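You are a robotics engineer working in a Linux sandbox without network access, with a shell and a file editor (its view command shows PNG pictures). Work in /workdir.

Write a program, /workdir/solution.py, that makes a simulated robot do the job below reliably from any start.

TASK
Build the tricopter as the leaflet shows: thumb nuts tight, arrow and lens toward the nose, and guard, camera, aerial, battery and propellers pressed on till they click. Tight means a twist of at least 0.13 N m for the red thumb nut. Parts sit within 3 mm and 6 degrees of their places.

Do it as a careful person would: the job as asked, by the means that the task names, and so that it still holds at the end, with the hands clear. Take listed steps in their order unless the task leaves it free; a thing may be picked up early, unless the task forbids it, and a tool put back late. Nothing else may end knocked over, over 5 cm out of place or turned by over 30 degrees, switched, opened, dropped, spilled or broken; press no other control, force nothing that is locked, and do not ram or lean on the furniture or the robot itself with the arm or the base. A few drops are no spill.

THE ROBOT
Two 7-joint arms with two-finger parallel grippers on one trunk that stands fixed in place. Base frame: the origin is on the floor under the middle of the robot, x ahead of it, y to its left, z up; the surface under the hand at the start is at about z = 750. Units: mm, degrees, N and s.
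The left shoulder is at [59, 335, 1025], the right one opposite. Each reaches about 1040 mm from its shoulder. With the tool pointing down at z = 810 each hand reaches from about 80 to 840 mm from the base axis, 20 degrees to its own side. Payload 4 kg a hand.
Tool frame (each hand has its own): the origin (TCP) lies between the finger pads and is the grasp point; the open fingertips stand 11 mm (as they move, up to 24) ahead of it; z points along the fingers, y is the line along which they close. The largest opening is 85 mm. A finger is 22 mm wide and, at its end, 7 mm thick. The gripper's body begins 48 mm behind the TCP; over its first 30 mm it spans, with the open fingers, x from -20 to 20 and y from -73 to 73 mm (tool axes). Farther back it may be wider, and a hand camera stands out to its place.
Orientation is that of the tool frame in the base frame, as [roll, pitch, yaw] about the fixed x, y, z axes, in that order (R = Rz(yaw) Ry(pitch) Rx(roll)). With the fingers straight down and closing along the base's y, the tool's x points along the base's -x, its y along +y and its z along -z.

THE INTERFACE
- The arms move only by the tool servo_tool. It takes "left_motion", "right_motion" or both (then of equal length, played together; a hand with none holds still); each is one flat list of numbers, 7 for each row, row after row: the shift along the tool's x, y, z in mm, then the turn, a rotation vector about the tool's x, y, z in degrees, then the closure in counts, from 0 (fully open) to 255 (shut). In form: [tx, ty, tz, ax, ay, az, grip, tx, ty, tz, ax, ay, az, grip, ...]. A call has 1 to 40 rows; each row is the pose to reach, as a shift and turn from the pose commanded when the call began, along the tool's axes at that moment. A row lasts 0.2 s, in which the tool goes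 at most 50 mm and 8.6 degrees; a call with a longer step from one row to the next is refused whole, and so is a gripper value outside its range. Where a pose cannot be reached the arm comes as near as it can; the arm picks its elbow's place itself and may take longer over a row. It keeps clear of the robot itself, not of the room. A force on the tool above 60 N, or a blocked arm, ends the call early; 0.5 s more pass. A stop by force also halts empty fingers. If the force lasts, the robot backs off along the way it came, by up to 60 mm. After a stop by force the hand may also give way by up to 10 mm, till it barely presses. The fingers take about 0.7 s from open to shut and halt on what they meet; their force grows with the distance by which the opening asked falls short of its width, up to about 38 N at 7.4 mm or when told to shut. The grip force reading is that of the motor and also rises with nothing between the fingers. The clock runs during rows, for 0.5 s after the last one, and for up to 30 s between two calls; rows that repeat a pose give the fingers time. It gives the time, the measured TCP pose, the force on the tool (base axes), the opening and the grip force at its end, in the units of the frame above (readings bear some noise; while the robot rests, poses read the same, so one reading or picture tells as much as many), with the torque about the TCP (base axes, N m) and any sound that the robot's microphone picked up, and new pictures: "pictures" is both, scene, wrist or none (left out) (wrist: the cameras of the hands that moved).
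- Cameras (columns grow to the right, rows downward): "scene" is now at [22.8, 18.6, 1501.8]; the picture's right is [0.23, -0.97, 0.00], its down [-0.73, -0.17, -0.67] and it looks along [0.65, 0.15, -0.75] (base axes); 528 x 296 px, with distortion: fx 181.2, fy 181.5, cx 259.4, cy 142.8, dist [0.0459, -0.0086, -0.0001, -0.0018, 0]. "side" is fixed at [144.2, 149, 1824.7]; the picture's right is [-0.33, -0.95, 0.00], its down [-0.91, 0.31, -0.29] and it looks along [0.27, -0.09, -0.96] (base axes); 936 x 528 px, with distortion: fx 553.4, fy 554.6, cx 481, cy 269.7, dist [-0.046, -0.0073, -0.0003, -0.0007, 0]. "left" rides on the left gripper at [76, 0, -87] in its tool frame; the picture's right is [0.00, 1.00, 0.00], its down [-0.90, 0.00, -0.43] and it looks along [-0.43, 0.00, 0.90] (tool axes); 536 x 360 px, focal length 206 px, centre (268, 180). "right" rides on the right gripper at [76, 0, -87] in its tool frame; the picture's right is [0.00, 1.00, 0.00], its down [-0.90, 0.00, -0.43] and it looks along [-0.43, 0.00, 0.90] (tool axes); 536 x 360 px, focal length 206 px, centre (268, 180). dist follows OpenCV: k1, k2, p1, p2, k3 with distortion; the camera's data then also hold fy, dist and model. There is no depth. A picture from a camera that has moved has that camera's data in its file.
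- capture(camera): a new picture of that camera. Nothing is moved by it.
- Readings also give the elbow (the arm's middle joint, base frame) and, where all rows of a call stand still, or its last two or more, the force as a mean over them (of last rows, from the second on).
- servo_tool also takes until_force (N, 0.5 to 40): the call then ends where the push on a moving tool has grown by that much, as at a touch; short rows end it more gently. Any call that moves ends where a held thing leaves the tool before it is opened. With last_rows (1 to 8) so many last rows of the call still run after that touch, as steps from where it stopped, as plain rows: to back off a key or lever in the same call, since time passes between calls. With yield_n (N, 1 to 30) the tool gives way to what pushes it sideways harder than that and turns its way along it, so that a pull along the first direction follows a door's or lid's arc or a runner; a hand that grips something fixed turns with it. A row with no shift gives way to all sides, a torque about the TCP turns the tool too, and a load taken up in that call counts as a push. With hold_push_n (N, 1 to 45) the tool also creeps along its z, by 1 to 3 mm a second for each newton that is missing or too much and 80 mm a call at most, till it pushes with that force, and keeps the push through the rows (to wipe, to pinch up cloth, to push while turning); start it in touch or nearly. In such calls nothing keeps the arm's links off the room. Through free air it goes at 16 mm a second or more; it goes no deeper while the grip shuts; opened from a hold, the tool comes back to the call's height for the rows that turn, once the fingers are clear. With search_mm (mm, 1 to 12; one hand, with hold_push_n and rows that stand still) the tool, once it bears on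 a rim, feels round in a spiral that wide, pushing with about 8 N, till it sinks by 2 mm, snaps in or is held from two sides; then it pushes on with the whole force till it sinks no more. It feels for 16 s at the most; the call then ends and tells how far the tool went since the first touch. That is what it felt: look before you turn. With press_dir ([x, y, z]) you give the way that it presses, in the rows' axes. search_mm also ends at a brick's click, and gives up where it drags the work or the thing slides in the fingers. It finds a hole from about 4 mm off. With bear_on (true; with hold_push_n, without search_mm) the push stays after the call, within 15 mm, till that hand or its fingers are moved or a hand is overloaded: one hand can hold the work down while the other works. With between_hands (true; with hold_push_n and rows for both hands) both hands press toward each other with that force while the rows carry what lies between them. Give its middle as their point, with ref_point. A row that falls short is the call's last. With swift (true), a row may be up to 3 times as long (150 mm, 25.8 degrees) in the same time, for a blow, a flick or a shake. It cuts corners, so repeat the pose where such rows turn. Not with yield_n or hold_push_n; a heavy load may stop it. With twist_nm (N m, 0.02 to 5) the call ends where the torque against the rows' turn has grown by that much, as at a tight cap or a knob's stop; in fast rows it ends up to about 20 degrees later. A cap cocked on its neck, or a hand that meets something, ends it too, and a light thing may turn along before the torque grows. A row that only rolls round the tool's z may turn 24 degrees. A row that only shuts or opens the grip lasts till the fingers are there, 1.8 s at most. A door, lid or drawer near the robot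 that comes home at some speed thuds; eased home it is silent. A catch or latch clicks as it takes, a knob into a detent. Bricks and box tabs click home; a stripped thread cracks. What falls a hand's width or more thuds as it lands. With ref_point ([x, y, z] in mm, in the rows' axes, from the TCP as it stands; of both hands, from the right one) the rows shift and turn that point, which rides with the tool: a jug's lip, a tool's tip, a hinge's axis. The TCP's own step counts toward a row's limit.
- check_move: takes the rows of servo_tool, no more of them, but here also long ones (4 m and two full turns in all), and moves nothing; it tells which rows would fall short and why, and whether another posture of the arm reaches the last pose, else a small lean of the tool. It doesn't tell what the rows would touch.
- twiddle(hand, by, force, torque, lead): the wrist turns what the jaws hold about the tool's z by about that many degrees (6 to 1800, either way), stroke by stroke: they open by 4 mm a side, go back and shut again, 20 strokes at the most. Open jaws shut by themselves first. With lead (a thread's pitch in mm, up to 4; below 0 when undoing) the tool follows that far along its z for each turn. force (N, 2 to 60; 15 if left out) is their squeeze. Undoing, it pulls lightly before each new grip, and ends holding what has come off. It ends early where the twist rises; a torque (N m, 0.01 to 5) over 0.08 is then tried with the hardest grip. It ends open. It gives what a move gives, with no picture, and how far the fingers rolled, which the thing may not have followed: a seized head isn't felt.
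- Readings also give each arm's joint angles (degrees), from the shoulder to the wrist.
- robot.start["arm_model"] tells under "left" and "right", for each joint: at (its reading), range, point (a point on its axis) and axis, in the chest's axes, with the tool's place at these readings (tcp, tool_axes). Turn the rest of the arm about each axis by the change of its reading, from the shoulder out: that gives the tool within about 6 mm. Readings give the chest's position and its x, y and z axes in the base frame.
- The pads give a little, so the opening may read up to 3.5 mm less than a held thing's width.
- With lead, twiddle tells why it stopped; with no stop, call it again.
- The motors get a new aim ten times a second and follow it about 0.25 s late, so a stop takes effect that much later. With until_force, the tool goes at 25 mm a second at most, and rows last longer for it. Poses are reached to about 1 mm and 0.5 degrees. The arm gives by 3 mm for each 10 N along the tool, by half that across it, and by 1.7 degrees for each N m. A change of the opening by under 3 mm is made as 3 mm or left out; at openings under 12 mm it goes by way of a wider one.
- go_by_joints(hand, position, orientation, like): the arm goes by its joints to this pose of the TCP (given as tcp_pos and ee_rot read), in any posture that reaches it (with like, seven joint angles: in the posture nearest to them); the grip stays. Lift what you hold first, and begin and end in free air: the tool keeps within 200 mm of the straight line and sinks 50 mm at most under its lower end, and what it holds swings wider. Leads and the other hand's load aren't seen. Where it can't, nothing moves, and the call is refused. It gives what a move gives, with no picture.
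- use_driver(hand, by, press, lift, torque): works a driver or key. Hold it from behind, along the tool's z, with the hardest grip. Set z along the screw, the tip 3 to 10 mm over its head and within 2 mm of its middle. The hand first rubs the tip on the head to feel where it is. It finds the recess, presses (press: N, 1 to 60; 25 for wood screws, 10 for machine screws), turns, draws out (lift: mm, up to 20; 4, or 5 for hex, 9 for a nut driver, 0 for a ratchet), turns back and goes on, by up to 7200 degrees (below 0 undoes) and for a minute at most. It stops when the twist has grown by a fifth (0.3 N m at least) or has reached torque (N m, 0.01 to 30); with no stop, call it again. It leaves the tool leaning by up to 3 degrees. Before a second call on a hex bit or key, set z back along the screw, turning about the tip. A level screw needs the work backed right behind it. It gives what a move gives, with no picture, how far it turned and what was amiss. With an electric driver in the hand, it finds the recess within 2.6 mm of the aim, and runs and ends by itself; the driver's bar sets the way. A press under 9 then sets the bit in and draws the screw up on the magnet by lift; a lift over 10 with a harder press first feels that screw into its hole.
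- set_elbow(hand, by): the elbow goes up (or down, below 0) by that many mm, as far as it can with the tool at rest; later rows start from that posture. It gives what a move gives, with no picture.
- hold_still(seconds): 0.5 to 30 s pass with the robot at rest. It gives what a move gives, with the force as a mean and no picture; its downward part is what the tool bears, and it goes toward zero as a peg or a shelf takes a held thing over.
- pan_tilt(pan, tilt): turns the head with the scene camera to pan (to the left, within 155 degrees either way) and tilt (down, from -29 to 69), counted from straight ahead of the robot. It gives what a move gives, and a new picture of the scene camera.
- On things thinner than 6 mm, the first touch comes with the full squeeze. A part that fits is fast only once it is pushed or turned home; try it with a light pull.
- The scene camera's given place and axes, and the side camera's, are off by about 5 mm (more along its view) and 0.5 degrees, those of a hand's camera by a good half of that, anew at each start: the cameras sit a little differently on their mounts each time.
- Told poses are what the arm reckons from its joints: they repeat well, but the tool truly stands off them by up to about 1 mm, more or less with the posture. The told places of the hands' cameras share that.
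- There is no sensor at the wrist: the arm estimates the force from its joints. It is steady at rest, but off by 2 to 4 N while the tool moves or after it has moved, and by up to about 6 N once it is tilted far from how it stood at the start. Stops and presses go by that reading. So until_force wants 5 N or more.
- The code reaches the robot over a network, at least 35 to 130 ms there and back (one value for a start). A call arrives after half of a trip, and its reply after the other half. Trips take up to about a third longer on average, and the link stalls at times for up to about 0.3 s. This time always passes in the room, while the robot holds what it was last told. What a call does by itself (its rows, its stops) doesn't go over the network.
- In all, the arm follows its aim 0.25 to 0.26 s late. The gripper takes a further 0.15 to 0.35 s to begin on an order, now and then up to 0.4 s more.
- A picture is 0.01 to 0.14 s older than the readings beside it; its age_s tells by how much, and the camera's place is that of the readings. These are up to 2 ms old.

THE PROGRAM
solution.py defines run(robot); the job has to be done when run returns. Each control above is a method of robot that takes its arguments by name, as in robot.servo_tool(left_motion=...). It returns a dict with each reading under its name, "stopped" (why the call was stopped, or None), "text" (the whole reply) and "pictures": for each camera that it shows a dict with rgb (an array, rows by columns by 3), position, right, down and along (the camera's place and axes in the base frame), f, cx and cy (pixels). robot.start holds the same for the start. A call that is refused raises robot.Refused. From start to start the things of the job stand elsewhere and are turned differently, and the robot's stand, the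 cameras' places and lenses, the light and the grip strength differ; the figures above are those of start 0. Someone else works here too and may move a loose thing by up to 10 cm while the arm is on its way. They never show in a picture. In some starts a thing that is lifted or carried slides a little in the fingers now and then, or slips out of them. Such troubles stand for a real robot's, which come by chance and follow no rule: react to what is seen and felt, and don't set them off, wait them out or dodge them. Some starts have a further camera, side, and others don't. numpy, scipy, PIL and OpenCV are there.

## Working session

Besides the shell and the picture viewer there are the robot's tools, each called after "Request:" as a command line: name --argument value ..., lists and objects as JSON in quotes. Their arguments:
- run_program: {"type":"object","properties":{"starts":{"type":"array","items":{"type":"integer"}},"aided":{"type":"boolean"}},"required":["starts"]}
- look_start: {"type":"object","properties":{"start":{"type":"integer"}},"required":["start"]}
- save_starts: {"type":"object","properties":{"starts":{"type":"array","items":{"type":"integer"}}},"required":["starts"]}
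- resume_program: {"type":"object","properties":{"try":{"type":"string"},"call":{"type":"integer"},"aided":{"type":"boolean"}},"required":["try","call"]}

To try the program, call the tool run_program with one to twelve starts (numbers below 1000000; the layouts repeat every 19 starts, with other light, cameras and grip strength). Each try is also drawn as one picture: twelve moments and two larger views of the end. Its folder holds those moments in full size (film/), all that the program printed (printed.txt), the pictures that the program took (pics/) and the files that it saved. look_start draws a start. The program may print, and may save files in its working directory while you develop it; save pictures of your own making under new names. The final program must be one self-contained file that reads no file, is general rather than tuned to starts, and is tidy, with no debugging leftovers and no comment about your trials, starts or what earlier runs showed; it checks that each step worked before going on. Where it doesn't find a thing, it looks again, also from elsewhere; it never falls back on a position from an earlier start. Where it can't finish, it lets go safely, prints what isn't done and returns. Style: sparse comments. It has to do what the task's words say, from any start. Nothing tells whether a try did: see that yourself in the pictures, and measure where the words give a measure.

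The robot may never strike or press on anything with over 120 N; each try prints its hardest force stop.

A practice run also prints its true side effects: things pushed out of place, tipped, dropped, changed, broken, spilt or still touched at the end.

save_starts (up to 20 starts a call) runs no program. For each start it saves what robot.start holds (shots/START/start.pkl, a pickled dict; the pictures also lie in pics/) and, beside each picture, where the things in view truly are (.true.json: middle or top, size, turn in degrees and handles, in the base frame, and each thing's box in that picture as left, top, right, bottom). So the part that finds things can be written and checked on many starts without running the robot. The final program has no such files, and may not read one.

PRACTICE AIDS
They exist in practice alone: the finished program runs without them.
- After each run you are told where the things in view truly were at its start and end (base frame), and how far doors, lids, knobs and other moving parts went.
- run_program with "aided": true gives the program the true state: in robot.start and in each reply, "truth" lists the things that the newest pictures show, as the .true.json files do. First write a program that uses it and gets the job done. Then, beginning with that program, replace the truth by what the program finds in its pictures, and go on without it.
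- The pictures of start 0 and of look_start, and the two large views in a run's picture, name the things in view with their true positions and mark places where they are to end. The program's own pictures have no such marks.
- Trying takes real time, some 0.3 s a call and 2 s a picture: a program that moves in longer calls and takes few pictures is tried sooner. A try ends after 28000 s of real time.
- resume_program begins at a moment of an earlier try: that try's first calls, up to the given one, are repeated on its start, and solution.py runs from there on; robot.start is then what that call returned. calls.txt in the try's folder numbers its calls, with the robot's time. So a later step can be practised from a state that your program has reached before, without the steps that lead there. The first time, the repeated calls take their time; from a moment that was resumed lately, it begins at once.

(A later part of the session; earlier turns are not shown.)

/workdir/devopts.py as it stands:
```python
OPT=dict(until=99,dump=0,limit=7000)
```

```bash
cd /workdir && cat nuts.py && python nuts.py 027 && ls runs/027* | head -30; cat lg.sh rp.sh summ.sh
```

```text
import re,sys,glob
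for d in sorted(sum((glob.glob('runs/'+a+'*') for a in sys.argv[1:]),[])):
    L=open(d+'/log.txt').read().split('\n'); cur=[]; g=None
    for i,l in enumerate(L):
        if 'shut: op' in l: g=l.split()[-1]
        if 'fetch' in l: h=l.split(' cost')[0].split()[-1]
        if 'insert' in l and 'nut' in l:
            if cur: print(' '.join(cur))
            cur=[d[-2:],h[0],l.split('insert ')[1][:4],'g'+g,'z'+re.search(r'err \[(.*?)\]',l).group(1).split()[2],'|']
        m=re.search(r'stroke (\d+).* op ([\d.]+)',l)
        if m and int(m.group(1))>1500: cur.append('%s:%s%s'%(m.group(1),L[i+1].split()[-1],'' if m.group(2)=='22.4' else '*' if m.group(2)=='22.8' else '('+m.group(2)+')'))
    print(' '.join(cur))
50 l left g35.6 z4.11 | 1590:-0.12 1770:0.01 1950:0.05 2040:0.0 2130:-0.03 2220:0.22* 2310:0.22 2400:0.09
50 l tail g36.3 z4.5 | 1590:0.08 1770:0.01 1950:-0.02 2040:0.11* 2130:0.02* 2220:0.24* 2310:0.24* 2400:0.17*
50 l righ g35.3 z4.75 | 1590:0.12* 1770:0.04* 1950:-0.06* 2040:0.01* 2130:-0.02 2220:0.18* 2310:0.22* 2400:0.23*
51 l left g35.6 z4.46 | 1590:0.02(22.9) 1770:-0.02(22.9) 1950:0.06(22.9) 2040:0.01(22.9) 2130:0.03(22.9) 2220:0.11(22.9) 2310:0.13(22.9) 2400:0.1(22.9) 2490:0.13(22.9)
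51 l righ g35.5 z4.14 | 1590:0.03(22.9) 1770:0.03(22.9) 1950:-0.03 2040:0.02 2130:-0.03 2220:0.23(22.9) 2310:0.18 2400:0.16
51 l tail g35.5 z4.29 | 1590:-0.05(22.9) 1770:-0.04(22.9) 1950:0.04(22.9) 2040:0.03(22.9) 2130:0.01 2220:0.28(22.9) 2310:0.23(22.9) 2400:0.18(22.9)
52 r tail g31.4 z5.34 | 1590:0.02 1770:0.0 1950:-0.04(22.9) 2040:-0.02(22.9) 2130:0.05(22.9) 2220:0.17(22.9) 2310:0.12(22.9) 2400:0.13(22.9)
52 r left g31.3 z5.28 | 1590:-0.01(22.9) 1770:0.01(22.9) 1950:-0.03(22.9) 2040:-0.03(22.9) 2130:0.03(22.9) 2220:0.21(22.9) 2310:0.22(22.9) 2400:0.18(22.9)
52 l righ g30.9 z6.2 | 1590:-0.06(22.9) 1770:-0.01(22.9) 1950:-0.09(0.0) 2040:0.04(22.9) 2130:-0.02(22.9) 2220:-0.01(22.9) 2310:0.01(22.9) 2400:-0.02(22.9) 2490:-0.01(22.9) 2580:0.13(22.9) 2670:0.13(22.9) 2760:0.12(22.9) 2850:0.16(22.9)
53 l righ g35.9 z4.3 | 1590:-0.02* 1770:0.14* 1950:0.01* 2040:-0.13* 2130:0.0* 2220:0.14* 2310:0.29* 2400:0.36*
53 l tail g37.0 z3.97 | 1590:-0.07(22.3) 1770:0.1(22.3) 1950:-0.08(22.3) 2040:-0.01(22.3) 2130:-0.1(22.3) 2220:0.39* 2310:0.15* 2400:0.15*
53 l left g36.6 z4.52 | 1590:-0.04* 1770:-0.1* 1950:0.15* 2040:0.01* 2130:-0.02* 2220:0.17* 2310:0.22* 2400:0.14*
54 l left g43.6 z4.26 | 1590:0.01* 1770:-0.03* 1950:-0.02* 2040:-0.01* 2130:-0.05* 2220:0.29* 2310:0.38* 2400:0.33*
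54 r tail g44.0 z4.44 | 1590:-0.1* 1770:-0.07* 1950:0.04* 2040:-0.01* 2130:-0.02* 2220:0.32* 2310:0.16* 2400:0.18*
54 r righ g43.6 z4.99 | 1590:0.0* 1770:0.11* 1950:0.01* 2040:-0.22* 2130:-0.01* 2220:0.2 2310:0.08* 2400:0.4*
55 l left g41.6 z5.45 | 1590:-0.02 1770:-0.01 1950:0.04 2040:-0.01 2130:0.06 2220:0.28(22.7) 2310:0.32(22.7) 2400:0.25(22.7)
55 l righ g41.6 z4.2 | 1590:0.0(22.7) 1770:-0.02(22.7) 1950:-0.04(22.7) 2040:0.05(22.7) 2130:0.0(22.7) 2220:0.27(22.7) 2310:0.2(22.7) 2400:0.27(22.7)
55 r tail g41.7 z4.93 | 1590:-0.02 1770:-0.04 1950:-0.03 2040:0.02 2130:-0.01 2220:0.22(22.7) 2310:0.26(22.7) 2400:0.23(22.7)
56 l righ g42.9 z4.27 | 1590:-0.01(22.3) 1770:0.0(22.3) 1950:0.02(22.3) 2040:0.03(22.3) 2130:0.01(22.3) 2220:0.1(22.7) 2310:0.19(22.7) 2400:0.14(22.7)
56 l tail g43.3 z4.14 | 1590:0.05(22.7) 1770:0.01(22.7) 1950:-0.02(22.7) 2040:0.02(22.7) 2130:-0.03(22.7) 2220:0.3(22.7) 2310:0.22(22.7) 2400:0.26(22.3)
56 r left g43.4 z5.11 | 1590:0.05(22.7) 1770:-0.01(22.7) 1950:0.0(22.7) 2040:-0.07(22.7) 2130:0.11(22.7) 2220:0.23(22.7) 2310:0.23(22.7) 2400:0.19(22.3)
57 l left g35.4 z5.49 | 1590:0.0* 1770:-0.07* 1950:-0.01* 2040:-0.02* 2130:0.03* 2220:0.05* 2310:0.12* 2400:0.15* 2490:0.14*
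57 l tail g35.7 z4.17 | 1590:-0.01* 1770:-0.02* 1950:-0.02* 2040:-0.04* 2130:0.01* 2220:0.21* 2310:0.2* 2400:0.08*
57 l righ g36.2 z4.49 | 1590:0.01(22.3) 1770:-0.09(22.3) 1950:-0.03(22.3) 2040:0.0(22.3) 2130:-0.03(22.3) 2220:0.12* 2310:0.12* 2400:0.17*
58 l left g35.1 z3.67 | 1590:-0.1* 1770:-0.01* 1950:-0.17* 2040:-0.21* 2130:0.04* 2220:0.16* 2310:0.28* 2400:0.16*
58 l tail g35.6 z4. | 1590:-0.1 1770:-0.04 1950:-0.03 2040:-0.06 2130:-0.04 2220:0.1 2310:0.34* 2400:0.08* 2490:0.07*
58 l righ g36.0 z4.29 | 1590:-0.06* 1770:0.0 1950:0.06 2040:-0.02* 2130:-0.08* 2220:0.11* 2310:0.35* 2400:0.1*
59 l tail g35.6 z4.17 | 1590:0.0 1770:-0.06(22.7) 1950:-0.09 2040:-0.06 2130:0.0 2220:0.18 2310:0.15(22.7) 2400:0.22(22.7)
59 l righ g35.8 z4.12 | 1590:0.01(22.7) 1770:-0.01(22.7) 1950:-0.04(22.7) 2040:-0.01(22.7) 2130:-0.12(22.7) 2220:0.22(22.7) 2310:0.25(22.7) 2400:0.23(22.7)
59 l left g35.8 z4.07 | 1590:0.01 1770:0.0 1950:-0.04 2040:0.0 2130:-0.02 2220:0.08(22.7) 2310:0.02(22.7) 2400:0.1(22.7) 2490:0.14(22.7) 2580:0.07(22.7) 2670:-0.02 2760:0.1 2850:0.14
60 l righ g40.6 z4.55 | 1590:0.08(22.7) 1770:0.15(22.7) 1950:0.03(22.7) 2040:-0.01(22.7) 2130:-0.07(22.7) 2220:0.13(22.7) 2310:0.14(22.7) 2400:0.35(22.7)
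60 l tail g40.7 z3.88 | 1590:0.13(22.7) 1770:-0.03(22.7) 1950:-0.02(22.7) 2040:-0.02 2130:-0.05 2220:0.15 2310:0.18(22.7) 2400:0.32(22.7)
60 l left g41.0 z4.13 | 1590:-0.02(22.7) 1770:-0.02(22.7) 1950:0.05(22.7) 2040:-0.01(22.7) 2130:-0.04(22.7) 2220:0.35(22.7) 2310:0.34(22.7) 2400:0.39(22.7)
61 l righ g29.9 z4.67 | 1590:-0.1* 1770:-0.04* 1950:0.05* 2040:-0.06* 2130:0.05* 2220:0.04 2310:0.08* 2400:0.1* 2490:0.12* 2580:0.18*
61 l tail g29.4 z3.88 | 1590:-0.05* 1770:-0.03* 1950:-0.02* 2040:-0.14* 2130:0.0* 2220:0.25* 2310:0.24* 2400:0.11*
61 l left g29.9 z4.38 | 1590:-0.04* 1770:0.05* 1950:0.08* 2040:-0.04* 2130:-0.06* 2220:0.0* 2310:0.15* 2400:0.09* 2490:0.18*
runs/027_start50:
calls.txt
film
film.png
log.txt
pics
printed.txt
replies.txt
solution.py
state_1008.1_0_0.pkl
state_1034.9_0_0.pkl
state_1056.9_0_0.pkl
state_1088.2_0_0.pkl
state_1134.2_0_0.pkl
state_1143.8_0_0.pkl
state_1165.5_0_0.pkl
state_1200.9_0_0.pkl
state_1236.2_0_0.pkl
state_1246.0_0_0.pkl
state_1274.3_0_0.pkl
state_133.4_0_0.pkl
state_159.6_0_0.pkl
state_185.1_0_0.pkl
state_213.6_0_0.pkl
state_231.2_0_0.pkl
state_272.6_0_0.pkl
state_443.9_0_0.pkl
state_613.5_0_0.pkl
state_776.2_0_0.pkl
state_78.7_0_0.pkl
#!/bin/sh
# lg.sh RUN call0 call1
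awk -v a=$2 -v b=$3 '{n=substr($1,2)+0; if (n>=a && n<=b) print}' /workdir/runs/$1/log.txt | sed 's/stopped in row \([0-9]*\) ([a-z]* hand): the force on the tool change[d ]*/STOP\1 /; s/stopped in row [0-9]* ([a-z]* hand): it sank and bears again, or is held from two sides; the com[m]*/SANK/; s/the [a-z]* tool went since the first touch/went/' | cut -c1-${4:-190}
#!/bin/sh
# rp.sh RUN call0 call1
awk -v a=$2 -v b=$3 '/^== /{n=$2} n>=a && n<=b' /workdir/runs/$1/replies.txt | grep -v "^chest\|^head\|elbow\|joint\|torque" | grep -v "^${4:-none}_" | tr '\n' ' ' | sed 's/== /\n== /g' | cut -c1-700; echo
#!/bin/sh
# summ.sh PREFIX : troubles, slides and unusual events of each run
for d in /workdir/runs/$1*; do echo "== $(basename $d) $(tail -1 $d/printed.txt | cut -c1-80)"; grep -h "TROUBLE\|SLID\|Traceback\|drag \|Error" $d/log.txt | cut -c1-110 | tr '\n' ';' | sed 's/ [0-9]*s\]/]/g; s/TROUBLE //g'; echo; done
```

```bash
cd /workdir && ls runs | tr '\n' ' '; echo; grep -l "twiddle" runs/*/calls.txt | head -20; cat tq.py | head -40; cat hooks.py
```

```text
002_start0 003_start0 004_start0 005_start0 005_start1 005_start2 005_start3 005_start4 005_start5 005_start6 005_start7 005_start8 005_start9 006_start10 006_start11 006_start12 006_start13 006_start14 006_start15 006_start16 006_start17 006_start18 007_start17 008_start17 009_start13 009_start17 009_start2 009_start7 010_start17 010_start2 010_start7 011_start7 012_start2 013_start2 014_start2 015_start2 016_start19 016_start20 016_start21 016_start22 016_start23 016_start24 017_start19 018_start25 018_start26 018_start27 018_start28 018_start29 018_start30 018_start31 018_start32 018_start33 018_start34 018_start35 018_start36 019_start36 020_start0 020_start10 020_start12 020_start14 020_start2 020_start4 020_start6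 020_start8 021_start37 021_start38 021_start39 021_start40 021_start41 021_start42 021_start43 021_start44 021_start45 021_start46 021_start47 021_start8 022_start45 023_start40 024_start40 025_start40 026_start48 026_start49 027_start50 027_start51 027_start52 027_start53 027_start54 027_start55 027_start56 027_start57 027_start58 027_start59 027_start60 027_start61 
runs/008_start17/calls.txt
runs/010_start2/calls.txt
runs/013_start2/calls.txt
runs/015_start2/calls.txt
import re,sys
L=open(sys.argv[1]+'/log.txt').read().split('\n')
row=[]
for l in L:
    m=re.search(r'\]\s+(step \d*|step|open \d*|open|deep [\d.]+) err \[(.*?)\] f \[(.*?)\] tq (\S+) op (\S+) (\S+) yaw (\S+).*?(\[\(.*)?$',l)
    if not m: continue
    y=re.search(r'\], (-?[\d.]+), ',m.group(8) or '')
    tag=m.group(1)
    if tag.startswith('step'): row.append('%s%s'%(m.group(4), '(%s)'%y.group(1)[:-2] if y else ''))
    else:
        if row: print('   ',' '.join(row)); row=[]
        print(tag,'err',m.group(2),'tq',m.group(4),'op',m.group(5),m.group(6),y and y.group(1))


import pickle, glob, os, time, sys, traceback
np.set_printoptions(legacy='1.25', precision=2, suppress=True, linewidth=200)
_S = dict(t=0, n=0, calls=0, job=None, t0=time.time())
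exec(open('/workdir/devopts.py').read())
def LOG(*a):
    with open('log.txt', 'a') as f: print(f"[{_S['calls']} {_S['t']:.0f}s]", *a, file=f)
def SAY(hand):
    return ' | '.join(l[:260] for l in hand.reply['text'].split('\n') if not l.startswith(('left_', 'right_', 'chest', 'head', 't:', 'left joints', 'right joints', 'stopped')))[:700]
def SHOW(tag, view, items, others=()):
    sc = 3
    raw = cv2.resize((np.clip(view.rgb / 2, 0, 1) ** 0.7 * 255).astype(np.uint8)[:, :, ::-1], None, fx=sc, fy=sc, interpolation=cv2.INTER_CUBIC)
    for shape, T in items:
        P, px, n, inks = outline_in(view, shape, T, list(others) + [(s, U, 1) for s, U in items if s is not shape])
        if not len(P): continue
        off, m = find_edges(view, px, n, inks, 1.5)
        for p, o, mm in zip(px, off, m):
            cv2.circle(raw, tuple(np.rint(((p + 0.5) * sc - 0.5) * 16).astype(int)), 14, (0, 255, 0) if mm > 0.2 and abs(o) < 0.8 else (255, 0, 255), -1, cv2.LINE_AA, 4)
    c = view.project(apply(items[-1][1], items[-1][0].centre)); c = np.clip((c + 0.5) * sc, 0, view.size * sc)
    im = np.ascontiguousarray(cv2.getRectSubPix(raw, (600, 480), tuple(np.rint(c) - 0.5))[::-1, ::-1])
    _S['n'] += 1; name = f"v{_S['n']:03d}_{_S['calls']}_{tag}"
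    cv2.putText(im, name, (3, 16), 0, 0.6, (0, 255, 255), 1); cv2.imwrite(name + '.jpg', im)
    if OPT.get('dump'):
        pickle.dump(dict(rgb=np.float16(view.rgb), ceiling=view.ceiling, camera=view.camera, lens=view.lens, blockers=[(_name(s), T, m) for s, T, m in view.blockers],
                         items=[(_name(s), T) for s, T in items], others=[(_name(s), T, m) for s, T, m in others]), open(name + '.pkl', 'wb'))
def _name(s):
    for k in (FRAME, BLOCK, *KINDS):
        if k.shape is s: return k.name
    if s is LEAFLET: return 'leaflet'
    if len(s.solids) == 11: return float(round(2 * s.solids[0][:, 1].__abs__().min() * 2) / 2)
    return 'frame'
_SEATS = [s for st in STEPS for s in st]
def CHECKPOINT(job):
    st = dict(frame=job.frame, leaflet=job.leaflet, surveys=job.surveys, unknown=np.packbits(job.unknown), calls=_S['calls'],
              parts=[(p.kind.name, p.T, p.seat and p.seat.name, {k: v for k, v in vars(p).items() if k not in ('kind', 'T', 'seat')}) for p in job.parts],
              hands=[(h.mount, h.grip, h.shoulder, h.frame) for h in job.hands])
    key = '%.1f_%.0f_%.0f' % (_S['t'], *_S.get('key', (0, 0)))
    pickle.dump(st, open(f'state_{key}.pkl', 'wb')); LOG('CHECKPOINT', sum(bool(p.seat) for p in job.parts), 'real', round(time.time() - _S['t0']))
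    if sum(bool(p.seat) for p in job.parts) >= OPT.get('until', 99) or time.time() - _S['t0'] > OPT.get('limit', 7200) or os.path.exists('/workdir/STOP'): raise SystemExit
def RESUME(job):
    r = job.robot.start
    if r['t'] > 0:
        _S['t'] = r['t']
        fs = [f for f in glob.glob('/workdir/runs/%s/state_*.pkl' % OPT['from'])]
        f = min(fs, key=lambda f: abs(float(os.path.basename(f).split('_')[1]) - r['t']) if 'call' not in OPT else abs(pickle.load(open(f, 'rb'))['calls'] - OPT['call']))
        st = pickle.load(open(f, 'rb')); _S['calls'] = st['calls']; LOG('resumed', f, r['t'])
        job.frame, job.leaflet, job.surveys = st['frame'], st['leaflet'], st.get('surveys', 1)
        job.parts += [Part(BLOCK, T) for T in st.get('blocks', [])]
        job.unknown = np.unpackbits(st['unknown'])[:np.prod(MAP_SIZE)].reshape(MAP_SIZE) > 0
        for k, T, seat, extra in st['parts']:
            p = Part(next(x for x in (BLOCK, *KINDS) if x.name == k), T); p.seat = seat and next(s for s in _SEATS if s.name == seat); vars(p).update(extra); job.parts.append(p)
            if 'blocks' in st and p.seat: p.T[2, 3] = job.frame[2, 3] + p.seat.T[2, 3]
        for h, v in zip(job.hands, st['hands']): h.mount, h.grip, h.shoulder, h.frame = (*v, job.frame)[:4]
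    return job
class _Robot:
    def __init__(s, r):
        s.r = r; s.Refused = r.Refused; s.start = dict(r.start)
        if 'arm_model' not in s.start:
            s0 = pickle.load(open('/workdir/shots/0/start.pkl', 'rb'))
            for k in ('arm_model', 'chest position', 'chest axes'): s.start.setdefault(k, s0[k])
    def __getattr__(s, n):
        def call(**kw):
            out = getattr(s.r, n)(**kw); _S['calls'] += 1; _S['t'] = out.get('t', _S['t'])
            with open('replies.txt', 'a') as f: print('==', _S['calls'], n, {k: (len(v) // 7 if k.endswith('motion') else v) for k, v in kw.items()}, '\n' + out['text'], file=f)
            return out
        return call
_run = run
def run(robot):
    try: _run(_Robot(robot))
    except SystemExit: pass
    except Exception: LOG(traceback.format_exc()); print(traceback.format_exc()[-600:])
def EXAMINED(job, part, views, others, lying, fallen):
    tr = []
    for h in job.hands:
        tr += [t for t in h.reply.get('truth') or [] if part.kind.name.split()[-1] in t['name'] and norm(np.array(t['centre'][:2]) - part.T[:2, 3]) < 200]
    tr = list({tuple(t['centre']): t for t in tr}.values())
    c = lambda f: (round(f.score, 2), apply(f.T, part.kind.shape.centre).round(), round(lean_of(f.T)))
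    LOG('  lying', c(lying), 'fallen', c(fallen), 'truth', [(t['centre'], t.get('tilt'), t.get('yaw')) for t in tr])
    pickle.dump(dict(kind=part.kind.name, last=part.T, truth=tr, others=[(_name(s), T, m) for s, T, m in others],
                     views=[dict(rgb=np.float16(v.rgb), ceiling=v.ceiling, camera=v.camera, lens=v.lens, blockers=[(_name(s), T, m) for s, T, m in v.blockers]) for v in views]),
                open(f"ex_{_S['calls']}.pkl", 'wb'))
```

```bash
cd /workdir && for r in 008_start17 010_start2 013_start2 015_start2; do echo "#### $r"; grep -A22 "twiddle" runs/$r/replies.txt | grep -v "^right_\|chest\|head \|elbow\|joint" | cut -c1-400 | head -50; done; ls runs/*/ -d | wc -l; ls runs | head -3; ls runs/015_start2 | head; tail -60 runs/015_start2/log.txt | cut -c1-250
```

```text
#### 008_start17
== 65 twiddle {'hand': 'right', 'by': 720, 'force': 15, 'torque': 0.2, 'lead': 1.5} 
t: 266.0
left_tcp_pos: [420.2, 399.4, 950.5]
left_ee_rot: [-179.9, 0.0, -119.9]
left_wrist_force: [-1.5, -0.4, 0.0]
left_mean force: [-1.44, -0.33, 0.08]
left_wrist_torque: [0.1, -0.15, -0.03]
left_opening: 40.0
left_gripper_force: 0.1
--
== 66 twiddle {'hand': 'right', 'by': 720, 'force': 15, 'torque': 0.2, 'lead': 1.5} 
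t: 324.2
left_tcp_pos: [420.2, 399.4, 950.5]
left_ee_rot: [-179.9, 0.0, -119.9]
left_wrist_force: [-1.6, -1.0, -0.1]
left_mean force: [-1.67, -1.01, -0.04]
left_wrist_torque: [0.13, -0.2, -0.09]
left_opening: 40.0
left_gripper_force: 0.1
--
== 67 twiddle {'hand': 'right', 'by': 720, 'force': 15, 'torque': 0.2, 'lead': 1.5} 
t: 382.1
left_tcp_pos: [420.2, 399.4, 950.5]
left_ee_rot: [-179.9, 0.0, -119.9]
left_wrist_force: [-2.1, -0.4, -0.5]
left_mean force: [-2.07, -0.35, -0.46]
left_wrist_torque: [0.01, -0.32, -0.16]
left_opening: 40.0
left_gripper_force: 0.0
#### 010_start2
== 70 twiddle {'hand': 'left', 'by': 1440, 'force': 15, 'torque': 0.2, 'lead': 0.8} 
t: 303.9
left_tcp_pos: [551.1, 41.5, 802.4]
left_ee_rot: [178.2, -2.2, 140.8]
left_wrist_force: [-0.2, -0.9, 1.1]
left_mean force: [-0.09, -0.96, 1.13]
left_wrist_torque: [0.14, -0.05, 0.08]
left_opening: 33.6
left_gripper_force: 0.0
--
== 71 twiddle {'hand': 'left', 'by': 1440, 'force': 15, 'torque': 0.2, 'lead': 0.8} 
t: 376.3
left_tcp_pos: [550.5, 41.8, 800.3]
left_ee_rot: [178.2, -1.5, 140.3]
left_wrist_force: [-0.6, -0.5, 0.0]
left_mean force: [-0.68, -0.56, -0.17]
left_wrist_torque: [0.22, -0.06, 0.09]
left_opening: 34.4
left_gripper_force: 0.0
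--
== 72 twiddle {'hand': 'left', 'by': 1440, 'force': 15, 'torque': 0.2, 'lead': 0.8} 
t: 427.4
left_tcp_pos: [550.5, 42.0, 799.8]
left_ee_rot: [-178.7, 2.3, -65.2]
left_wrist_force: [-1.2, -0.8, -0.8]
left_mean force: [-1.02, -0.84, -0.76]
left_wrist_torque: [0.22, -0.24, 0.13]
left_opening: 34.4
left_gripper_force: 0.1
--
== 84 twiddle {'hand': 'left', 'by': 1440, 'force': 15, 'torque': 0.2, 'lead': 0.8} 
t: 513.9
left_tcp_pos: [550.6, 116.4, 803.8]
left_ee_rot: [179.1, -0.3, 139.8]
left_wrist_force: [-0.2, -1.9, 0.6]
left_mean force: [0.03, -1.96, 0.55]
left_wrist_torque: [0.21, -0.12, 0.06]
left_opening: 34.4
left_gripper_force: 0.0
--
== 85 twiddle {'hand': 'left', 'by': 1440, 'force': 15, 'torque': 0.2, 'lead': 0.8} 
t: 586.0
left_tcp_pos: [551.4, 116.7, 802.5]
left_ee_rot: [179.5, 0.3, 139.4]
left_wrist_force: [-0.7, -1.3, -0.7]
left_mean force: [-0.95, -1.17, -0.67]
left_wrist_torque: [0.25, -0.18, 0.03]
left_opening: 34.4
left_gripper_force: 0.0
--
#### 013_start2
== 104 twiddle {'hand': 'left', 'by': 360, 'force': 15, 'torque': 0.2, 'lead': 0.8} 
t: 348.4
left_tcp_pos: [551.2, 117.5, 804.6]
left_ee_rot: [179.9, 0.3, -85.0]
left_wrist_force: [0.7, -0.8, 0.2]
left_mean force: [0.63, -0.89, 0.18]
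left_wrist_torque: [0.23, 0.17, 0.08]
left_opening: 34.4
left_gripper_force: 0.0
--
== 107 twiddle {'hand': 'left', 'by': 360, 'force': 15, 'torque': 0.2, 'lead': 0.8} 
t: 383.5
left_tcp_pos: [550.8, 116.9, 803.9]
left_ee_rot: [179.7, -0.4, -67.8]
left_wrist_force: [-0.5, -0.9, -0.9]
left_mean force: [-0.59, -0.95, -0.86]
left_wrist_torque: [0.37, -0.1, 0.03]
left_opening: 34.4
left_gripper_force: 0.1
--
== 110 twiddle {'hand': 'left', 'by': 360, 'force': 15, 'torque': 0.2, 'lead': 0.8} 
t: 407.7
left_tcp_pos: [552.6, 116.0, 808.7]
left_ee_rot: [-179.6, 0.1, -40.4]
left_wrist_force: [-1.5, -0.9, -0.3]
left_mean force: [-1.01, -1.65, 1.88]
left_wrist_torque: [0.3, -0.17, 0.01]
left_opening: 0.0
left_gripper_force: 31.7
#### 015_start2
94
002_start0
003_start0
004_start0
calls.txt
film
film.png
log.txt
pics
printed.txt
replies.txt
solution.py
state_1017.9_0_0.pkl
state_1054.7_0_0.pkl
[348 1643s] stock propeller [(0.76, 543.0, -56.0, 750.0, 169)]
[348 1643s] CHECKPOINT 18 real 2773
[348 1643s] TROUBLE Trouble no way to take the propeller
[362 1701s] stock propeller [(0.73, 543.0, -56.0, 749.0, 168)]
[362 1701s] CHECKPOINT 18 real 2855
[362 1701s] TROUBLE Trouble no way to take the propeller
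[376 1757s] stock propeller [(0.76, 543.0, -56.0, 749.0, 168)]
[376 1757s] CHECKPOINT 18 real 2926
[376 1757s] TROUBLE Trouble no way to take the propeller
[390 1813s] stock propeller [(0.73, 543.0, -55.0, 749.0, -11)]
[390 1813s] CHECKPOINT 18 real 3002
[390 1813s] TROUBLE Trouble no way to take the propeller
[404 1871s] stock propeller [(0.77, 543.0, -56.0, 750.0, 169)]
[404 1871s] CHECKPOINT 18 real 3075
[404 1871s] TROUBLE Trouble no way to take the propeller
[418 1928s] stock propeller [(0.71, 543.0, -56.0, 750.0, 169)]
[418 1928s] CHECKPOINT 18 real 3159
[418 1928s] TROUBLE Trouble no way to take the propeller
[432 1986s] stock propeller [(0.76, 543.0, -56.0, 749.0, 169)]
[432 1986s] CHECKPOINT 18 real 3234
[432 1986s] TROUBLE Trouble no way to take the propeller
[446 2042s] stock propeller [(0.75, 543.0, -56.0, 749.0, 168)]
[446 2042s] CHECKPOINT 18 real 3306
[446 2042s] TROUBLE Trouble no way to take the propeller
[460 2097s] stock propeller [(0.75, 543.0, -56.0, 750.0, 168)]
[460 2097s] CHECKPOINT 18 real 3379
[460 2097s] TROUBLE Trouble no way to take the propeller
[474 2154s] stock propeller [(0.74, 543.0, -56.0, 750.0, 168)]
[474 2154s] CHECKPOINT 18 real 3449
[474 2154s] TROUBLE Trouble no way to take the propeller
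[488 2210s] stock propeller [(0.74, 543.0, -56.0, 750.0, 169)]
[488 2210s] CHECKPOINT 18 real 3519
[488 2210s] TROUBLE Trouble no way to take the propeller
[502 2267s] stock propeller [(0.75, 544.0, -56.0, 749.0, 169)]
[502 2267s] CHECKPOINT 18 real 3591
[502 2267s] TROUBLE Trouble no way to take the propeller
[516 2323s] stock propeller [(0.77, 543.0, -56.0, 749.0, 168)]
[516 2323s] CHECKPOINT 18 real 3668
[516 2323s] TROUBLE Trouble no way to take the propeller
[530 2382s] stock propeller [(0.74, 543.0, -55.0, 749.0, 169)]
[530 2382s] CHECKPOINT 18 real 3743
[530 2382s] TROUBLE Trouble no way to take the propeller
[544 2441s] stock propeller [(0.75, 543.0, -56.0, 750.0, 168)]
[544 2441s] CHECKPOINT 18 real 3820
[544 2441s] TROUBLE Trouble no way to take the propeller
[558 2500s] stock propeller [(0.74, 543.0, -56.0, 749.0, 168)]
[558 2500s] CHECKPOINT 18 real 3899
[558 2500s] TROUBLE Trouble no way to take the propeller
[572 2558s] stock propeller [(0.75, 543.0, -56.0, 749.0, 168)]
[572 2558s] CHECKPOINT 18 real 3976
[572 2558s] TROUBLE Trouble no way to take the propeller
[586 2617s] stock propeller [(0.74, 543.0, -56.0, 749.0, 168)]
[586 2617s] CHECKPOINT 18 real 4053
[586 2617s] TROUBLE Trouble no way to take the propeller
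[600 2675s] stock propeller [(0.76, 543.0, -56.0, 750.0, 169)]
[600 2675s] CHECKPOINT 18 real 4131
[600 2675s] TROUBLE Trouble no way to take the propeller
[614 2733s] stock propeller [(0.71, 544.0, -56.0, 750.0, 168)]
[614 2733s] CHECKPOINT 18 real 4213
[614 2733s] TROUBLE Trouble no way to take the propeller
```

```bash
cd /workdir && for r in 008_start17 010_start2 013_start2; do echo "#### $r"; awk '/^== /{p=($3=="twiddle")} p' runs/$r/replies.txt | grep -v "^right_\|^left_\|chest\|head \|elbow\|joint\|^t:" | cut -c1-420 | head -40; done; ./rp.sh 027_start51 1 1 | head -3; grep -n "stroke\|twist" runs/027_start51/log.txt | sed -n 25,40p | cut -c1-200
```

```text
#### 008_start17
== 65 twiddle {'hand': 'right', 'by': 720, 'force': 15, 'torque': 0.2, 'lead': 1.5} 
fingers rolled: 720.0
strokes: 5
== 66 twiddle {'hand': 'right', 'by': 720, 'force': 15, 'torque': 0.2, 'lead': 1.5} 
fingers rolled: 720.0
strokes: 5
== 67 twiddle {'hand': 'right', 'by': 720, 'force': 15, 'torque': 0.2, 'lead': 1.5} 
fingers rolled: 720.0
strokes: 5
#### 010_start2
== 70 twiddle {'hand': 'left', 'by': 1440, 'force': 15, 'torque': 0.2, 'lead': 0.8} 
fingers rolled: 850.0
strokes: 6
== 71 twiddle {'hand': 'left', 'by': 1440, 'force': 15, 'torque': 0.2, 'lead': 0.8} 
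fingers rolled: 900.0
strokes: 6
== 72 twiddle {'hand': 'left', 'by': 1440, 'force': 15, 'torque': 0.2, 'lead': 0.8} 
fingers rolled: 425.0
strokes: 5
stopped: the twist at the wrist rose to the torque asked for
== 84 twiddle {'hand': 'left', 'by': 1440, 'force': 15, 'torque': 0.2, 'lead': 0.8} 
fingers rolled: 850.0
strokes: 6
== 85 twiddle {'hand': 'left', 'by': 1440, 'force': 15, 'torque': 0.2, 'lead': 0.8} 
fingers rolled: 900.0
strokes: 6
== 86 twiddle {'hand': 'left', 'by': 1440, 'force': 15, 'torque': 0.2, 'lead': 0.8} 
fingers rolled: 192.0
strokes: 3
stopped: the grip shut on nothing
== 98 twiddle {'hand': 'left', 'by': 1440, 'force': 15, 'torque': 0.2, 'lead': 0.8} 
fingers rolled: 920.0
strokes: 6
== 99 twiddle {'hand': 'left', 'by': 1440, 'force': 15, 'torque': 0.2, 'lead': 0.8} 
fingers rolled: 733.0
strokes: 6
stopped: the grip shut on nothing
#### 013_start2
== 104 twiddle {'hand': 'left', 'by': 360, 'force': 15, 'torque': 0.2, 'lead': 0.8} 
fingers rolled: 360.0
strokes: 4
== 107 twiddle {'hand': 'left', 'by': 360, 'force': 15, 'torque': 0.2, 'lead': 0.8} 
fingers rolled: 360.0
strokes: 4
== 110 twiddle {'hand': 'left', 'by': 360, 'force': 15, 'torque': 0.2, 'lead': 0.8} 
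fingers rolled: 160.0
strokes: 2
stopped: the grip shut on nothing

== 1 servo_tool {'right_motion': 12, 'pictures': 'none'}  t: 3.1 left_tcp_pos: [477.0, 260.3, 1038.2] left_ee_rot: [180.0, 0.0, -179.9] left_wrist_force: [-0.5, -0.1, -0.4] left_mean force: [-0.5, -0.17, -0.31] left_opening: 85.1 left_gripper_force: 0.1 right_tcp_pos: [419.6, -400.3, 949.9] right_ee_rot: [179.9, -0.1, 120.0] right_wrist_force: [-0.5, 0.6, 0.7] right_mean force: [-0.57, 0.36, 0.54] right_opening: 85.1 right_gripper_force: 0.1 

128:[148 428s]   stroke 2130 err [-0.39  0.31  0.77] f [-2.4  1.3 -0.7] op 22.9 j7 84.8 None 
129:[149 430s]    twist 0.03
130:[153 437s]   stroke 2220 err [-0.29 -0.09  0.17] f [ 0.8 -1.8 -2.7] op 22.9 j7 88.9 None 
131:[154 438s]    twist 0.11
132:[158 445s]   stroke 2310 err [ 0.01 -0.29  0.27] f [ 0.1 -2.5 -1.3] op 22.9 j7 95.0 None 
133:[159 446s]    twist 0.13
134:[163 454s]   stroke 2400 err [-0.29 -0.09  0.27] f [-0.3 -0.9 -0.6] op 22.9 j7 96.1 None 
135:[164 455s]    twist 0.1
136:[168 463s]   stroke 2490 err [ 0.11 -0.39 -0.13] f [ 1.  -3.2 -1.5] op 22.9 j7 98.1 None 
137:[169 464s]    twist 0.13
149:[179 488s]   stroke 150 err [-0.99  0.11  4.81] f [-3.3  1.  -2.2] op 22.9 j7 128.2 None 
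150:[180 489s]    twist 0.06
151:[184 497s]   stroke 330 err [-0.79  0.21  4.81] f [-4.3 -1.9 -1.7] op 22.9 j7 113.1 None 
152:[185 499s]    twist 0.02
153:[189 506s]   stroke 510 err [-0.99  0.11  4.51] f [-4.9  0.2 -0.5] op 22.9 j7 115.8 None 
154:[190 508s]    twist 0.13
```

```bash
cd /workdir && sed -n 160,172p runs/027_start51/calls.txt | cut -c1-200; cat > exp_torque.py <<'EOF'
import numpy as np
def run(robot):
    H='left'
    def send(rows, grip, **kw):
        return robot.servo_tool(**{H+'_motion':[float(v) for r in rows for v in (*r,grip)]}, **kw)
    def roll(a, step, grip, **kw):
        n=max(1,int(np.ceil(abs(a)/step)))
        return send([(0,0,0,0,0,a*(i+1)/n) for i in range(n)], grip, **kw)
    def tq(n=6):
        v=[robot.hold_still(seconds=0.5)[H+'_wrist_torque'][2] for _ in range(n)]
        return np.round(v,2).tolist(), round(float(np.mean(v)),3)
    OPEN=255*(1-31/85); still=[(0,)*6]
    r=robot.start; print(r[H+'_tcp_pos'], r[H+'_opening'], r[H+'_ee_rot'])
    r=roll(-90,20,OPEN)
    for lim in (0.13,0.17,0.2,0.25,0.3,None):
        r=send(still,255); y0=r[H+'_ee_rot'][2]
        print('lim',lim,'shut',r[H+'_opening'],r[H+'_gripper_force'],tq(4))
        r=roll(60,4,255,**({'twist_nm':lim} if lim else {})); d=(y0-r[H+'_ee_rot'][2])%360
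        print('  rolled',round(d,1),(r['stopped'] or '')[:100],'tq',r[H+'_wrist_torque'][2],tq())
        r=send(still,OPEN); print('  open',r[H+'_wrist_torque'][2],tq())
        r=roll(-d,20,OPEN)
    for t in (0.15,0.2,0.3):
        r=robot.twiddle(hand=H,by=120,force=38,torque=t,lead=0.01)
        print('twiddle',t,[l for l in r['text'].split('\n') if not l.startswith(('left','right','chest','head'))], r[H+'_tcp_pos'])
EOF
cp exp_torque.py solution.py
```

```text
160 448.6 s servo_tool
161 449.5 s servo_tool
162 450.9 s servo_tool
163 454.1 s servo_tool
164 455.3 s servo_tool
165 457.4 s servo_tool
166 458.4 s servo_tool
167 459.8 s servo_tool
168 463.1 s servo_tool
169 464.2 s servo_tool
170 465.4 s servo_tool
171 467.6 s servo_tool
172 472.5 s servo_tool
```

Request:
resume_program --try "027_start51" --call 169

```text
start 51: the program ran to its end; ended at 637 s after 124 calls; force stops 0; side effects: none; picture: runs/028_start51/film.png
truly, at the start (base frame, mm): motor arm middle [420.0, 263.0, 768.0], turned -171.0 degrees; motor arm middle [497.0, 410.0, 768.0], turned -67.0 degrees; motor arm middle [582.0, 273.0, 768.0], turned -88.0 degrees; clamp plate middle [718.0, 388.0, 756.0], turned -156.0 degrees; damper sleeve middle [713.0, 271.0, 756.0], turned 83.0 degrees; damper sleeve middle [442.0, -201.0, 756.0], turned -118.0 degrees; damper sleeve middle [657.0, 296.0, 756.0], turned 26.0 degrees; damper sleeve middle [503.0, 32.0, 756.0], turned 96.0 degrees; flight board middle [741.0, 0.0, 764.0], turned -54.0 degrees; red thumb nut middle [764.0, 293.0, 757.0], turned 3.0 degrees; red thumb nut middle [629.0, 378.0, 757.0], turned 128.0 degrees; red thumb nut middle [520.0, 227.0, 757.0], turned -180.0 degrees; board guard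 middle [636.0, -206.0, 760.0], turned -68.0 degrees; small camera middle [387.0, -210.0, 760.0], turned 118.0 degrees; flight battery middle [582.0, 9.0, 759.0], turned -162.0 degrees; stub aerial middle [457.0, -39.0, 756.0], turned -47.0 degrees
truly, at the end (base frame, mm): motor arm middle [486.0, 130.0, 768.0], turned -179.0 degrees; motor arm middle [551.0, 65.0, 768.0], turned -89.0 degrees; motor arm middle [551.0, 196.0, 768.0], turned 90.0 degrees; clamp plate middle [542.0, 130.0, 768.0], turned -90.0 degrees; damper sleeve middle [713.0, 271.0, 756.0], turned 83.0 degrees; damper sleeve middle [442.0, -201.0, 756.0], turned -118.0 degrees; damper sleeve middle [657.0, 296.0, 756.0], turned 26.0 degrees; damper sleeve middle [503.0, 32.0, 756.0], turned 96.0 degrees; flight board middle [741.0, 0.0, 764.0], turned -54.0 degrees; red thumb nut middle [764.0, 293.0, 757.0], turned 3.0 degrees; red thumb nut middle [551.0, 167.0, 773.0], turned 67.0 degrees; red thumb nut middle [520.0, 227.0, 757.0], turned -180.0 degrees; board guard middle [636.0, -206.0, 760.0], turned -68.0 degrees; small camera middle [387.0, -210.0, 760.0], turned 118.0 degrees; flight battery middle [476.0, -125.0, 759.0], turned -117.0 degrees; stub aerial middle [457.0, -39.0, 756.0], turned -47.0 degrees
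[551.8, 166.5, 800.4] 31.7 [179.9, 0.3, -75.5]
lim 0.13 shut 22.9 35.8 ([0.04, 0.05, 0.04, 0.04], 0.043)
  rolled 0.6 stopped in row 2 (left hand): the torque grew by the amount asked; the commanded pose is now the mea tq -0.13 ([-0.01, 0.03, 0.03, 0.04, 0.05, 0.04], 0.03)
  open 0.08 ([0.07, 0.08, 0.08, 0.08, 0.09, 0.07], 0.078)
lim 0.17 shut 22.9 35.9 ([0.07, 0.06, 0.06, 0.06], 0.062)
  rolled 2.0 stopped in row 2 (left hand): the torque grew by the amount asked; the commanded pose is now the mea tq -0.11 ([0.03, 0.06, 0.08, 0.08, 0.08, 0.08], 0.068)
  open 0.12 ([0.12, 0.12, 0.12, 0.13, 0.12, 0.13], 0.123)
lim 0.2 shut 22.9 35.9 ([0.14, 0.14, 0.14, 0.13], 0.138)
  rolled 8.2 stopped in row 3 (left hand): the torque grew by the amount asked; the commanded pose is now the mea tq -0.03 ([-0.01, 0.0, 0.01, 0.01, 0.01, 0.03], 0.008)
  open 0.05 ([0.04, 0.05, 0.05, 0.05, 0.05, 0.06], 0.05)
lim 0.25 shut 22.9 36.1 ([0.01, 0.01, 0.01, 0.01], 0.01)
  rolled 8.4 stopped in row 3 (left hand): the torque grew by the amount asked; the commanded pose is now the mea tq 0.09 ([0.03, 0.05, 0.06, 0.05, 0.06, 0.06], 0.052)
  open 0.11 ([0.11, 0.11, 0.11, 0.1, 0.11, 0.1], 0.107)
lim 0.3 shut 22.9 35.6 ([0.02, 0.02, 0.02, 0.02], 0.02)
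  rolled 7.5 stopped in row 3 (left hand): the torque grew by the amount asked; the commanded pose is now the mea tq 0.01 ([0.05, 0.08, 0.1, 0.11, 0.12, 0.12], 0.097)
  open 0.15 ([0.15, 0.15, 0.16, 0.15, 0.14, 0.15], 0.15)
lim None shut 22.9 35.7 ([0.05, 0.04, 0.04, 0.04], 0.043)
  rolled 59.8  tq 0.17 ([0.07, 0.07, 0.05, 0.05, 0.05, 0.06], 0.058)
  open -0.01 ([-0.01, -0.01, -0.01, -0.03, -0.02, -0.01], -0.015)
twiddle 0.15 ['t: 611.6', 'fingers rolled: 2.0', 'strokes: 2', 'stopped: the twist at the wrist rose to the torque asked for'] [551.4, 167.4, 801.0]
twiddle 0.2 ['t: 623.8', 'fingers rolled: 2.0', 'strokes: 2', 'stopped: the twist at the wrist rose to the torque asked for'] [551.7, 167.2, 801.1]
twiddle 0.3 ['t: 637.1', 'fingers rolled: 17.0', 'strokes: 2', 'stopped: the twist at the wrist rose to the torque asked for'] [551.2, 167.1, 801.2]
```

```bash
cd /workdir && ./lg.sh 027_start51 133 150; cat > exp_torque.py <<'EOF'
import numpy as np
def run(robot):
    H='left'
    def send(rows, grip, **kw):
        return robot.servo_tool(**{H+'_motion':[float(v) for r in rows for v in (*r,grip)]}, **kw)
    def roll(a, step, grip, adv=0, **kw):
        n=max(1,int(np.ceil(abs(a)/step)))
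        return send([(0,0,adv*(i+1)/n,0,0,a*(i+1)/n) for i in range(n)], grip, **kw)
    def nut(r):
        return [(t.get('centre'),t.get('yaw')) for t in r['truth'] if 'nut' in t['name'] and abs(t['centre'][0]-551)<5]
    OPEN=255*(1-31/85); still=[(0,)*6]
    r=robot.start; print(r[H+'_tcp_pos'], r[H+'_opening'], r[H+'_ee_rot'])
    r=roll(-180,20,OPEN,pictures='wrist'); print(nut(r))
    for lim in (0.05,0.1,0.15,0.2,0.3):
        y0=r[H+'_ee_rot'][2]
        r=roll(60,4,OPEN,twist_nm=lim); d=(y0-r[H+'_ee_rot'][2])%360
        print('air',lim,round(d,1),(r['stopped'] or '')[:40]); r=roll(-((d+90)%360-90),20,OPEN)
    for lim in (0.1,0.15,0.2,0.2,0.2,0.2,0.3,0.3,0.3,0.4,0.5,0.6,None,None,None):
        r=send(still,255); y0=r[H+'_ee_rot'][2]
        r=roll(60,4,255,**({'twist_nm':lim} if lim else {})); d=(y0-r[H+'_ee_rot'][2]+90)%360-90
        s=(r['stopped'] or '')[:18]; t=r[H+'_wrist_torque'][2]
        r=send(still,OPEN); t-=r[H+'_wrist_torque'][2]
        r=roll(-d,20,OPEN,pictures='wrist')
        print('lim',lim,'rolled',round(d,1),s,'dt',round(t,2),nut(r))
EOF
cp exp_torque.py solution.py
```

```text
[133 400s]   stroke 1770 err [-0.79  0.41  1.17] f [-4.1  1.6  0.5] op 22.9 j7 110.1 None 
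[134 402s]    twist -0.02
[138 410s]   stroke 1950 err [-0.69  0.91  1.07] f [-2.4 -1.4 -1.2] op 22.9 j7 102.4 None 
[139 411s]    twist 0.06
[143 419s]   stroke 2040 err [-0.29  1.31  0.67] f [-1.4 -0.9 -2.3] op 22.9 j7 73.2 None 
[144 420s]    twist 0.01
[148 428s]   stroke 2130 err [-0.39  0.31  0.77] f [-2.4  1.3 -0.7] op 22.9 j7 84.8 None 
[149 430s]    twist 0.03
```

Request:
resume_program --try "027_start51" --call 139 --aided true

```text
start 51: the program ran to its end; ended at 546 s after 71 calls; force stops 0; side effects: none; picture: runs/029_start51/film.png
truly, at the start (base frame, mm): motor arm middle [420.0, 263.0, 768.0], turned -171.0 degrees; motor arm middle [497.0, 410.0, 768.0], turned -67.0 degrees; motor arm middle [582.0, 273.0, 768.0], turned -88.0 degrees; clamp plate middle [718.0, 388.0, 756.0], turned -156.0 degrees; damper sleeve middle [713.0, 271.0, 756.0], turned 83.0 degrees; damper sleeve middle [442.0, -201.0, 756.0], turned -118.0 degrees; damper sleeve middle [657.0, 296.0, 756.0], turned 26.0 degrees; damper sleeve middle [503.0, 32.0, 756.0], turned 96.0 degrees; flight board middle [741.0, 0.0, 764.0], turned -54.0 degrees; red thumb nut middle [764.0, 293.0, 757.0], turned 3.0 degrees; red thumb nut middle [629.0, 378.0, 757.0], turned 128.0 degrees; red thumb nut middle [520.0, 227.0, 757.0], turned -180.0 degrees; board guard middle [636.0, -206.0, 760.0], turned -68.0 degrees; small camera middle [387.0, -210.0, 760.0], turned 118.0 degrees; flight battery middle [582.0, 9.0, 759.0], turned -162.0 degrees; stub aerial middle [457.0, -39.0, 756.0], turned -47.0 degrees
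truly, at the end (base frame, mm): motor arm middle [486.0, 131.0, 768.0], turned -180.0 degrees; motor arm middle [551.0, 65.0, 768.0], turned -90.0 degrees; motor arm middle [552.0, 196.0, 768.0], turned 89.0 degrees; clamp plate middle [543.0, 130.0, 768.0], turned -90.0 degrees; damper sleeve middle [713.0, 271.0, 756.0], turned 83.0 degrees; damper sleeve middle [442.0, -201.0, 756.0], turned -118.0 degrees; damper sleeve middle [657.0, 296.0, 756.0], turned 26.0 degrees; damper sleeve middle [503.0, 32.0, 756.0], turned 96.0 degrees; flight board middle [741.0, 0.0, 764.0], turned -54.0 degrees; red thumb nut middle [764.0, 293.0, 757.0], turned 3.0 degrees; red thumb nut middle [551.0, 167.0, 773.0], turned 59.0 degrees; red thumb nut middle [520.0, 227.0, 757.0], turned -180.0 degrees; board guard middle [636.0, -206.0, 760.0], turned -68.0 degrees; small camera middle [387.0, -210.0, 760.0], turned 118.0 degrees; flight battery middle [476.0, -125.0, 759.0], turned -117.0 degrees; stub aerial middle [457.0, -39.0, 756.0], turned -47.0 degrees
[552.5, 166.7, 801.4] 31.7 [-179.8, 0.1, -165.8]
[([551.0, 167.0, 774.0], -46.0)]
air 0.05 60.1 
air 0.1 37.5 stopped in row 10 (left hand): the torqu
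air 0.15 60.3 
air 0.2 60.2 
air 0.3 60.2 
lim 0.1 rolled 60.3  dt -0.01 [([551.0, 167.0, 774.0], -106.0)]
lim 0.15 rolled 17.5 stopped in row 6 ( dt 0.0 [([551.0, 167.0, 774.0], -124.0)]
lim 0.2 rolled 60.1  dt -0.01 [([551.0, 167.0, 773.0], 176.0)]
lim 0.2 rolled 59.8  dt 0.04 [([551.0, 167.0, 773.0], 116.0)]
lim 0.2 rolled 33.4 stopped in row 9 ( dt -0.08 [([551.0, 167.0, 773.0], 84.0)]
lim 0.2 rolled 1.8 stopped in row 2 ( dt -0.11 [([551.0, 167.0, 773.0], 85.0)]
lim 0.3 rolled 12.3 stopped in row 4 ( dt -0.09 [([551.0, 167.0, 773.0], 81.0)]
lim 0.3 rolled 25.2 stopped in row 7 ( dt -0.07 [([551.0, 167.0, 773.0], 71.0)]
lim 0.3 rolled 33.3 stopped in row 9 ( dt -0.06 [([551.0, 167.0, 773.0], 67.0)]
lim 0.4 rolled 11.7 stopped in row 4 ( dt -0.14 [([551.0, 167.0, 773.0], 67.0)]
lim 0.5 rolled 59.6  dt 0.24 [([551.0, 167.0, 773.0], 65.0)]
lim 0.6 rolled 59.3  dt 0.24 [([551.0, 167.0, 773.0], 63.0)]
lim None rolled 59.8  dt 0.22 [([551.0, 167.0, 773.0], 62.0)]
lim None rolled 59.7  dt 0.22 [([551.0, 167.0, 773.0], 60.0)]
lim None rolled 59.9  dt 0.19 [([551.0, 167.0, 773.0], 59.0)]
```

```bash
cd /workdir && cat > exp_torque.py <<'EOF'
import numpy as np
def run(robot):
    H='left'
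    def send(rows, grip, **kw):
        return robot.servo_tool(**{H+'_motion':[float(v) for r in rows for v in (*r,grip)]}, **kw)
    def roll(a, step, grip, adv=0, **kw):
        n=max(1,int(np.ceil(abs(a)/step)))
        return send([(0,0,adv*(i+1)/n,0,0,a*(i+1)/n) for i in range(n)], grip, **kw)
    def nut(r):
        return [(t.get('centre'),t.get('yaw')) for t in r['truth'] if 'nut' in t['name'] and abs(t['centre'][0]-551)<5], [t.get('yaw') for t in r['truth'] if 'plate' in t['name']]
    OPEN=255*(1-31/85); still=[(0,)*6]
    r=robot.start; print(r[H+'_tcp_pos'], r[H+'_opening'], r[H+'_ee_rot'])
    r=roll(-90,20,OPEN,pictures='wrist'); print(nut(r)); print([t for t in r['truth'] if 'nut' in t['name']][:1])
    if r['t']>450: return
    for t in (0.1,0.13,0.16,0.2,0.2,0.25,0.3,0.35):
        r=robot.twiddle(hand=H,by=360,force=15,torque=t,lead=0.3)
        txt=[l for l in r['text'].split('\n') if not l.startswith(('left','right','chest','head'))]
        r=send(still,OPEN,pictures='wrist')
        print('twiddle',t,txt[1:4], r[H+'_tcp_pos'], nut(r))
EOF
cp exp_torque.py solution.py
```

```text
(no output)
```

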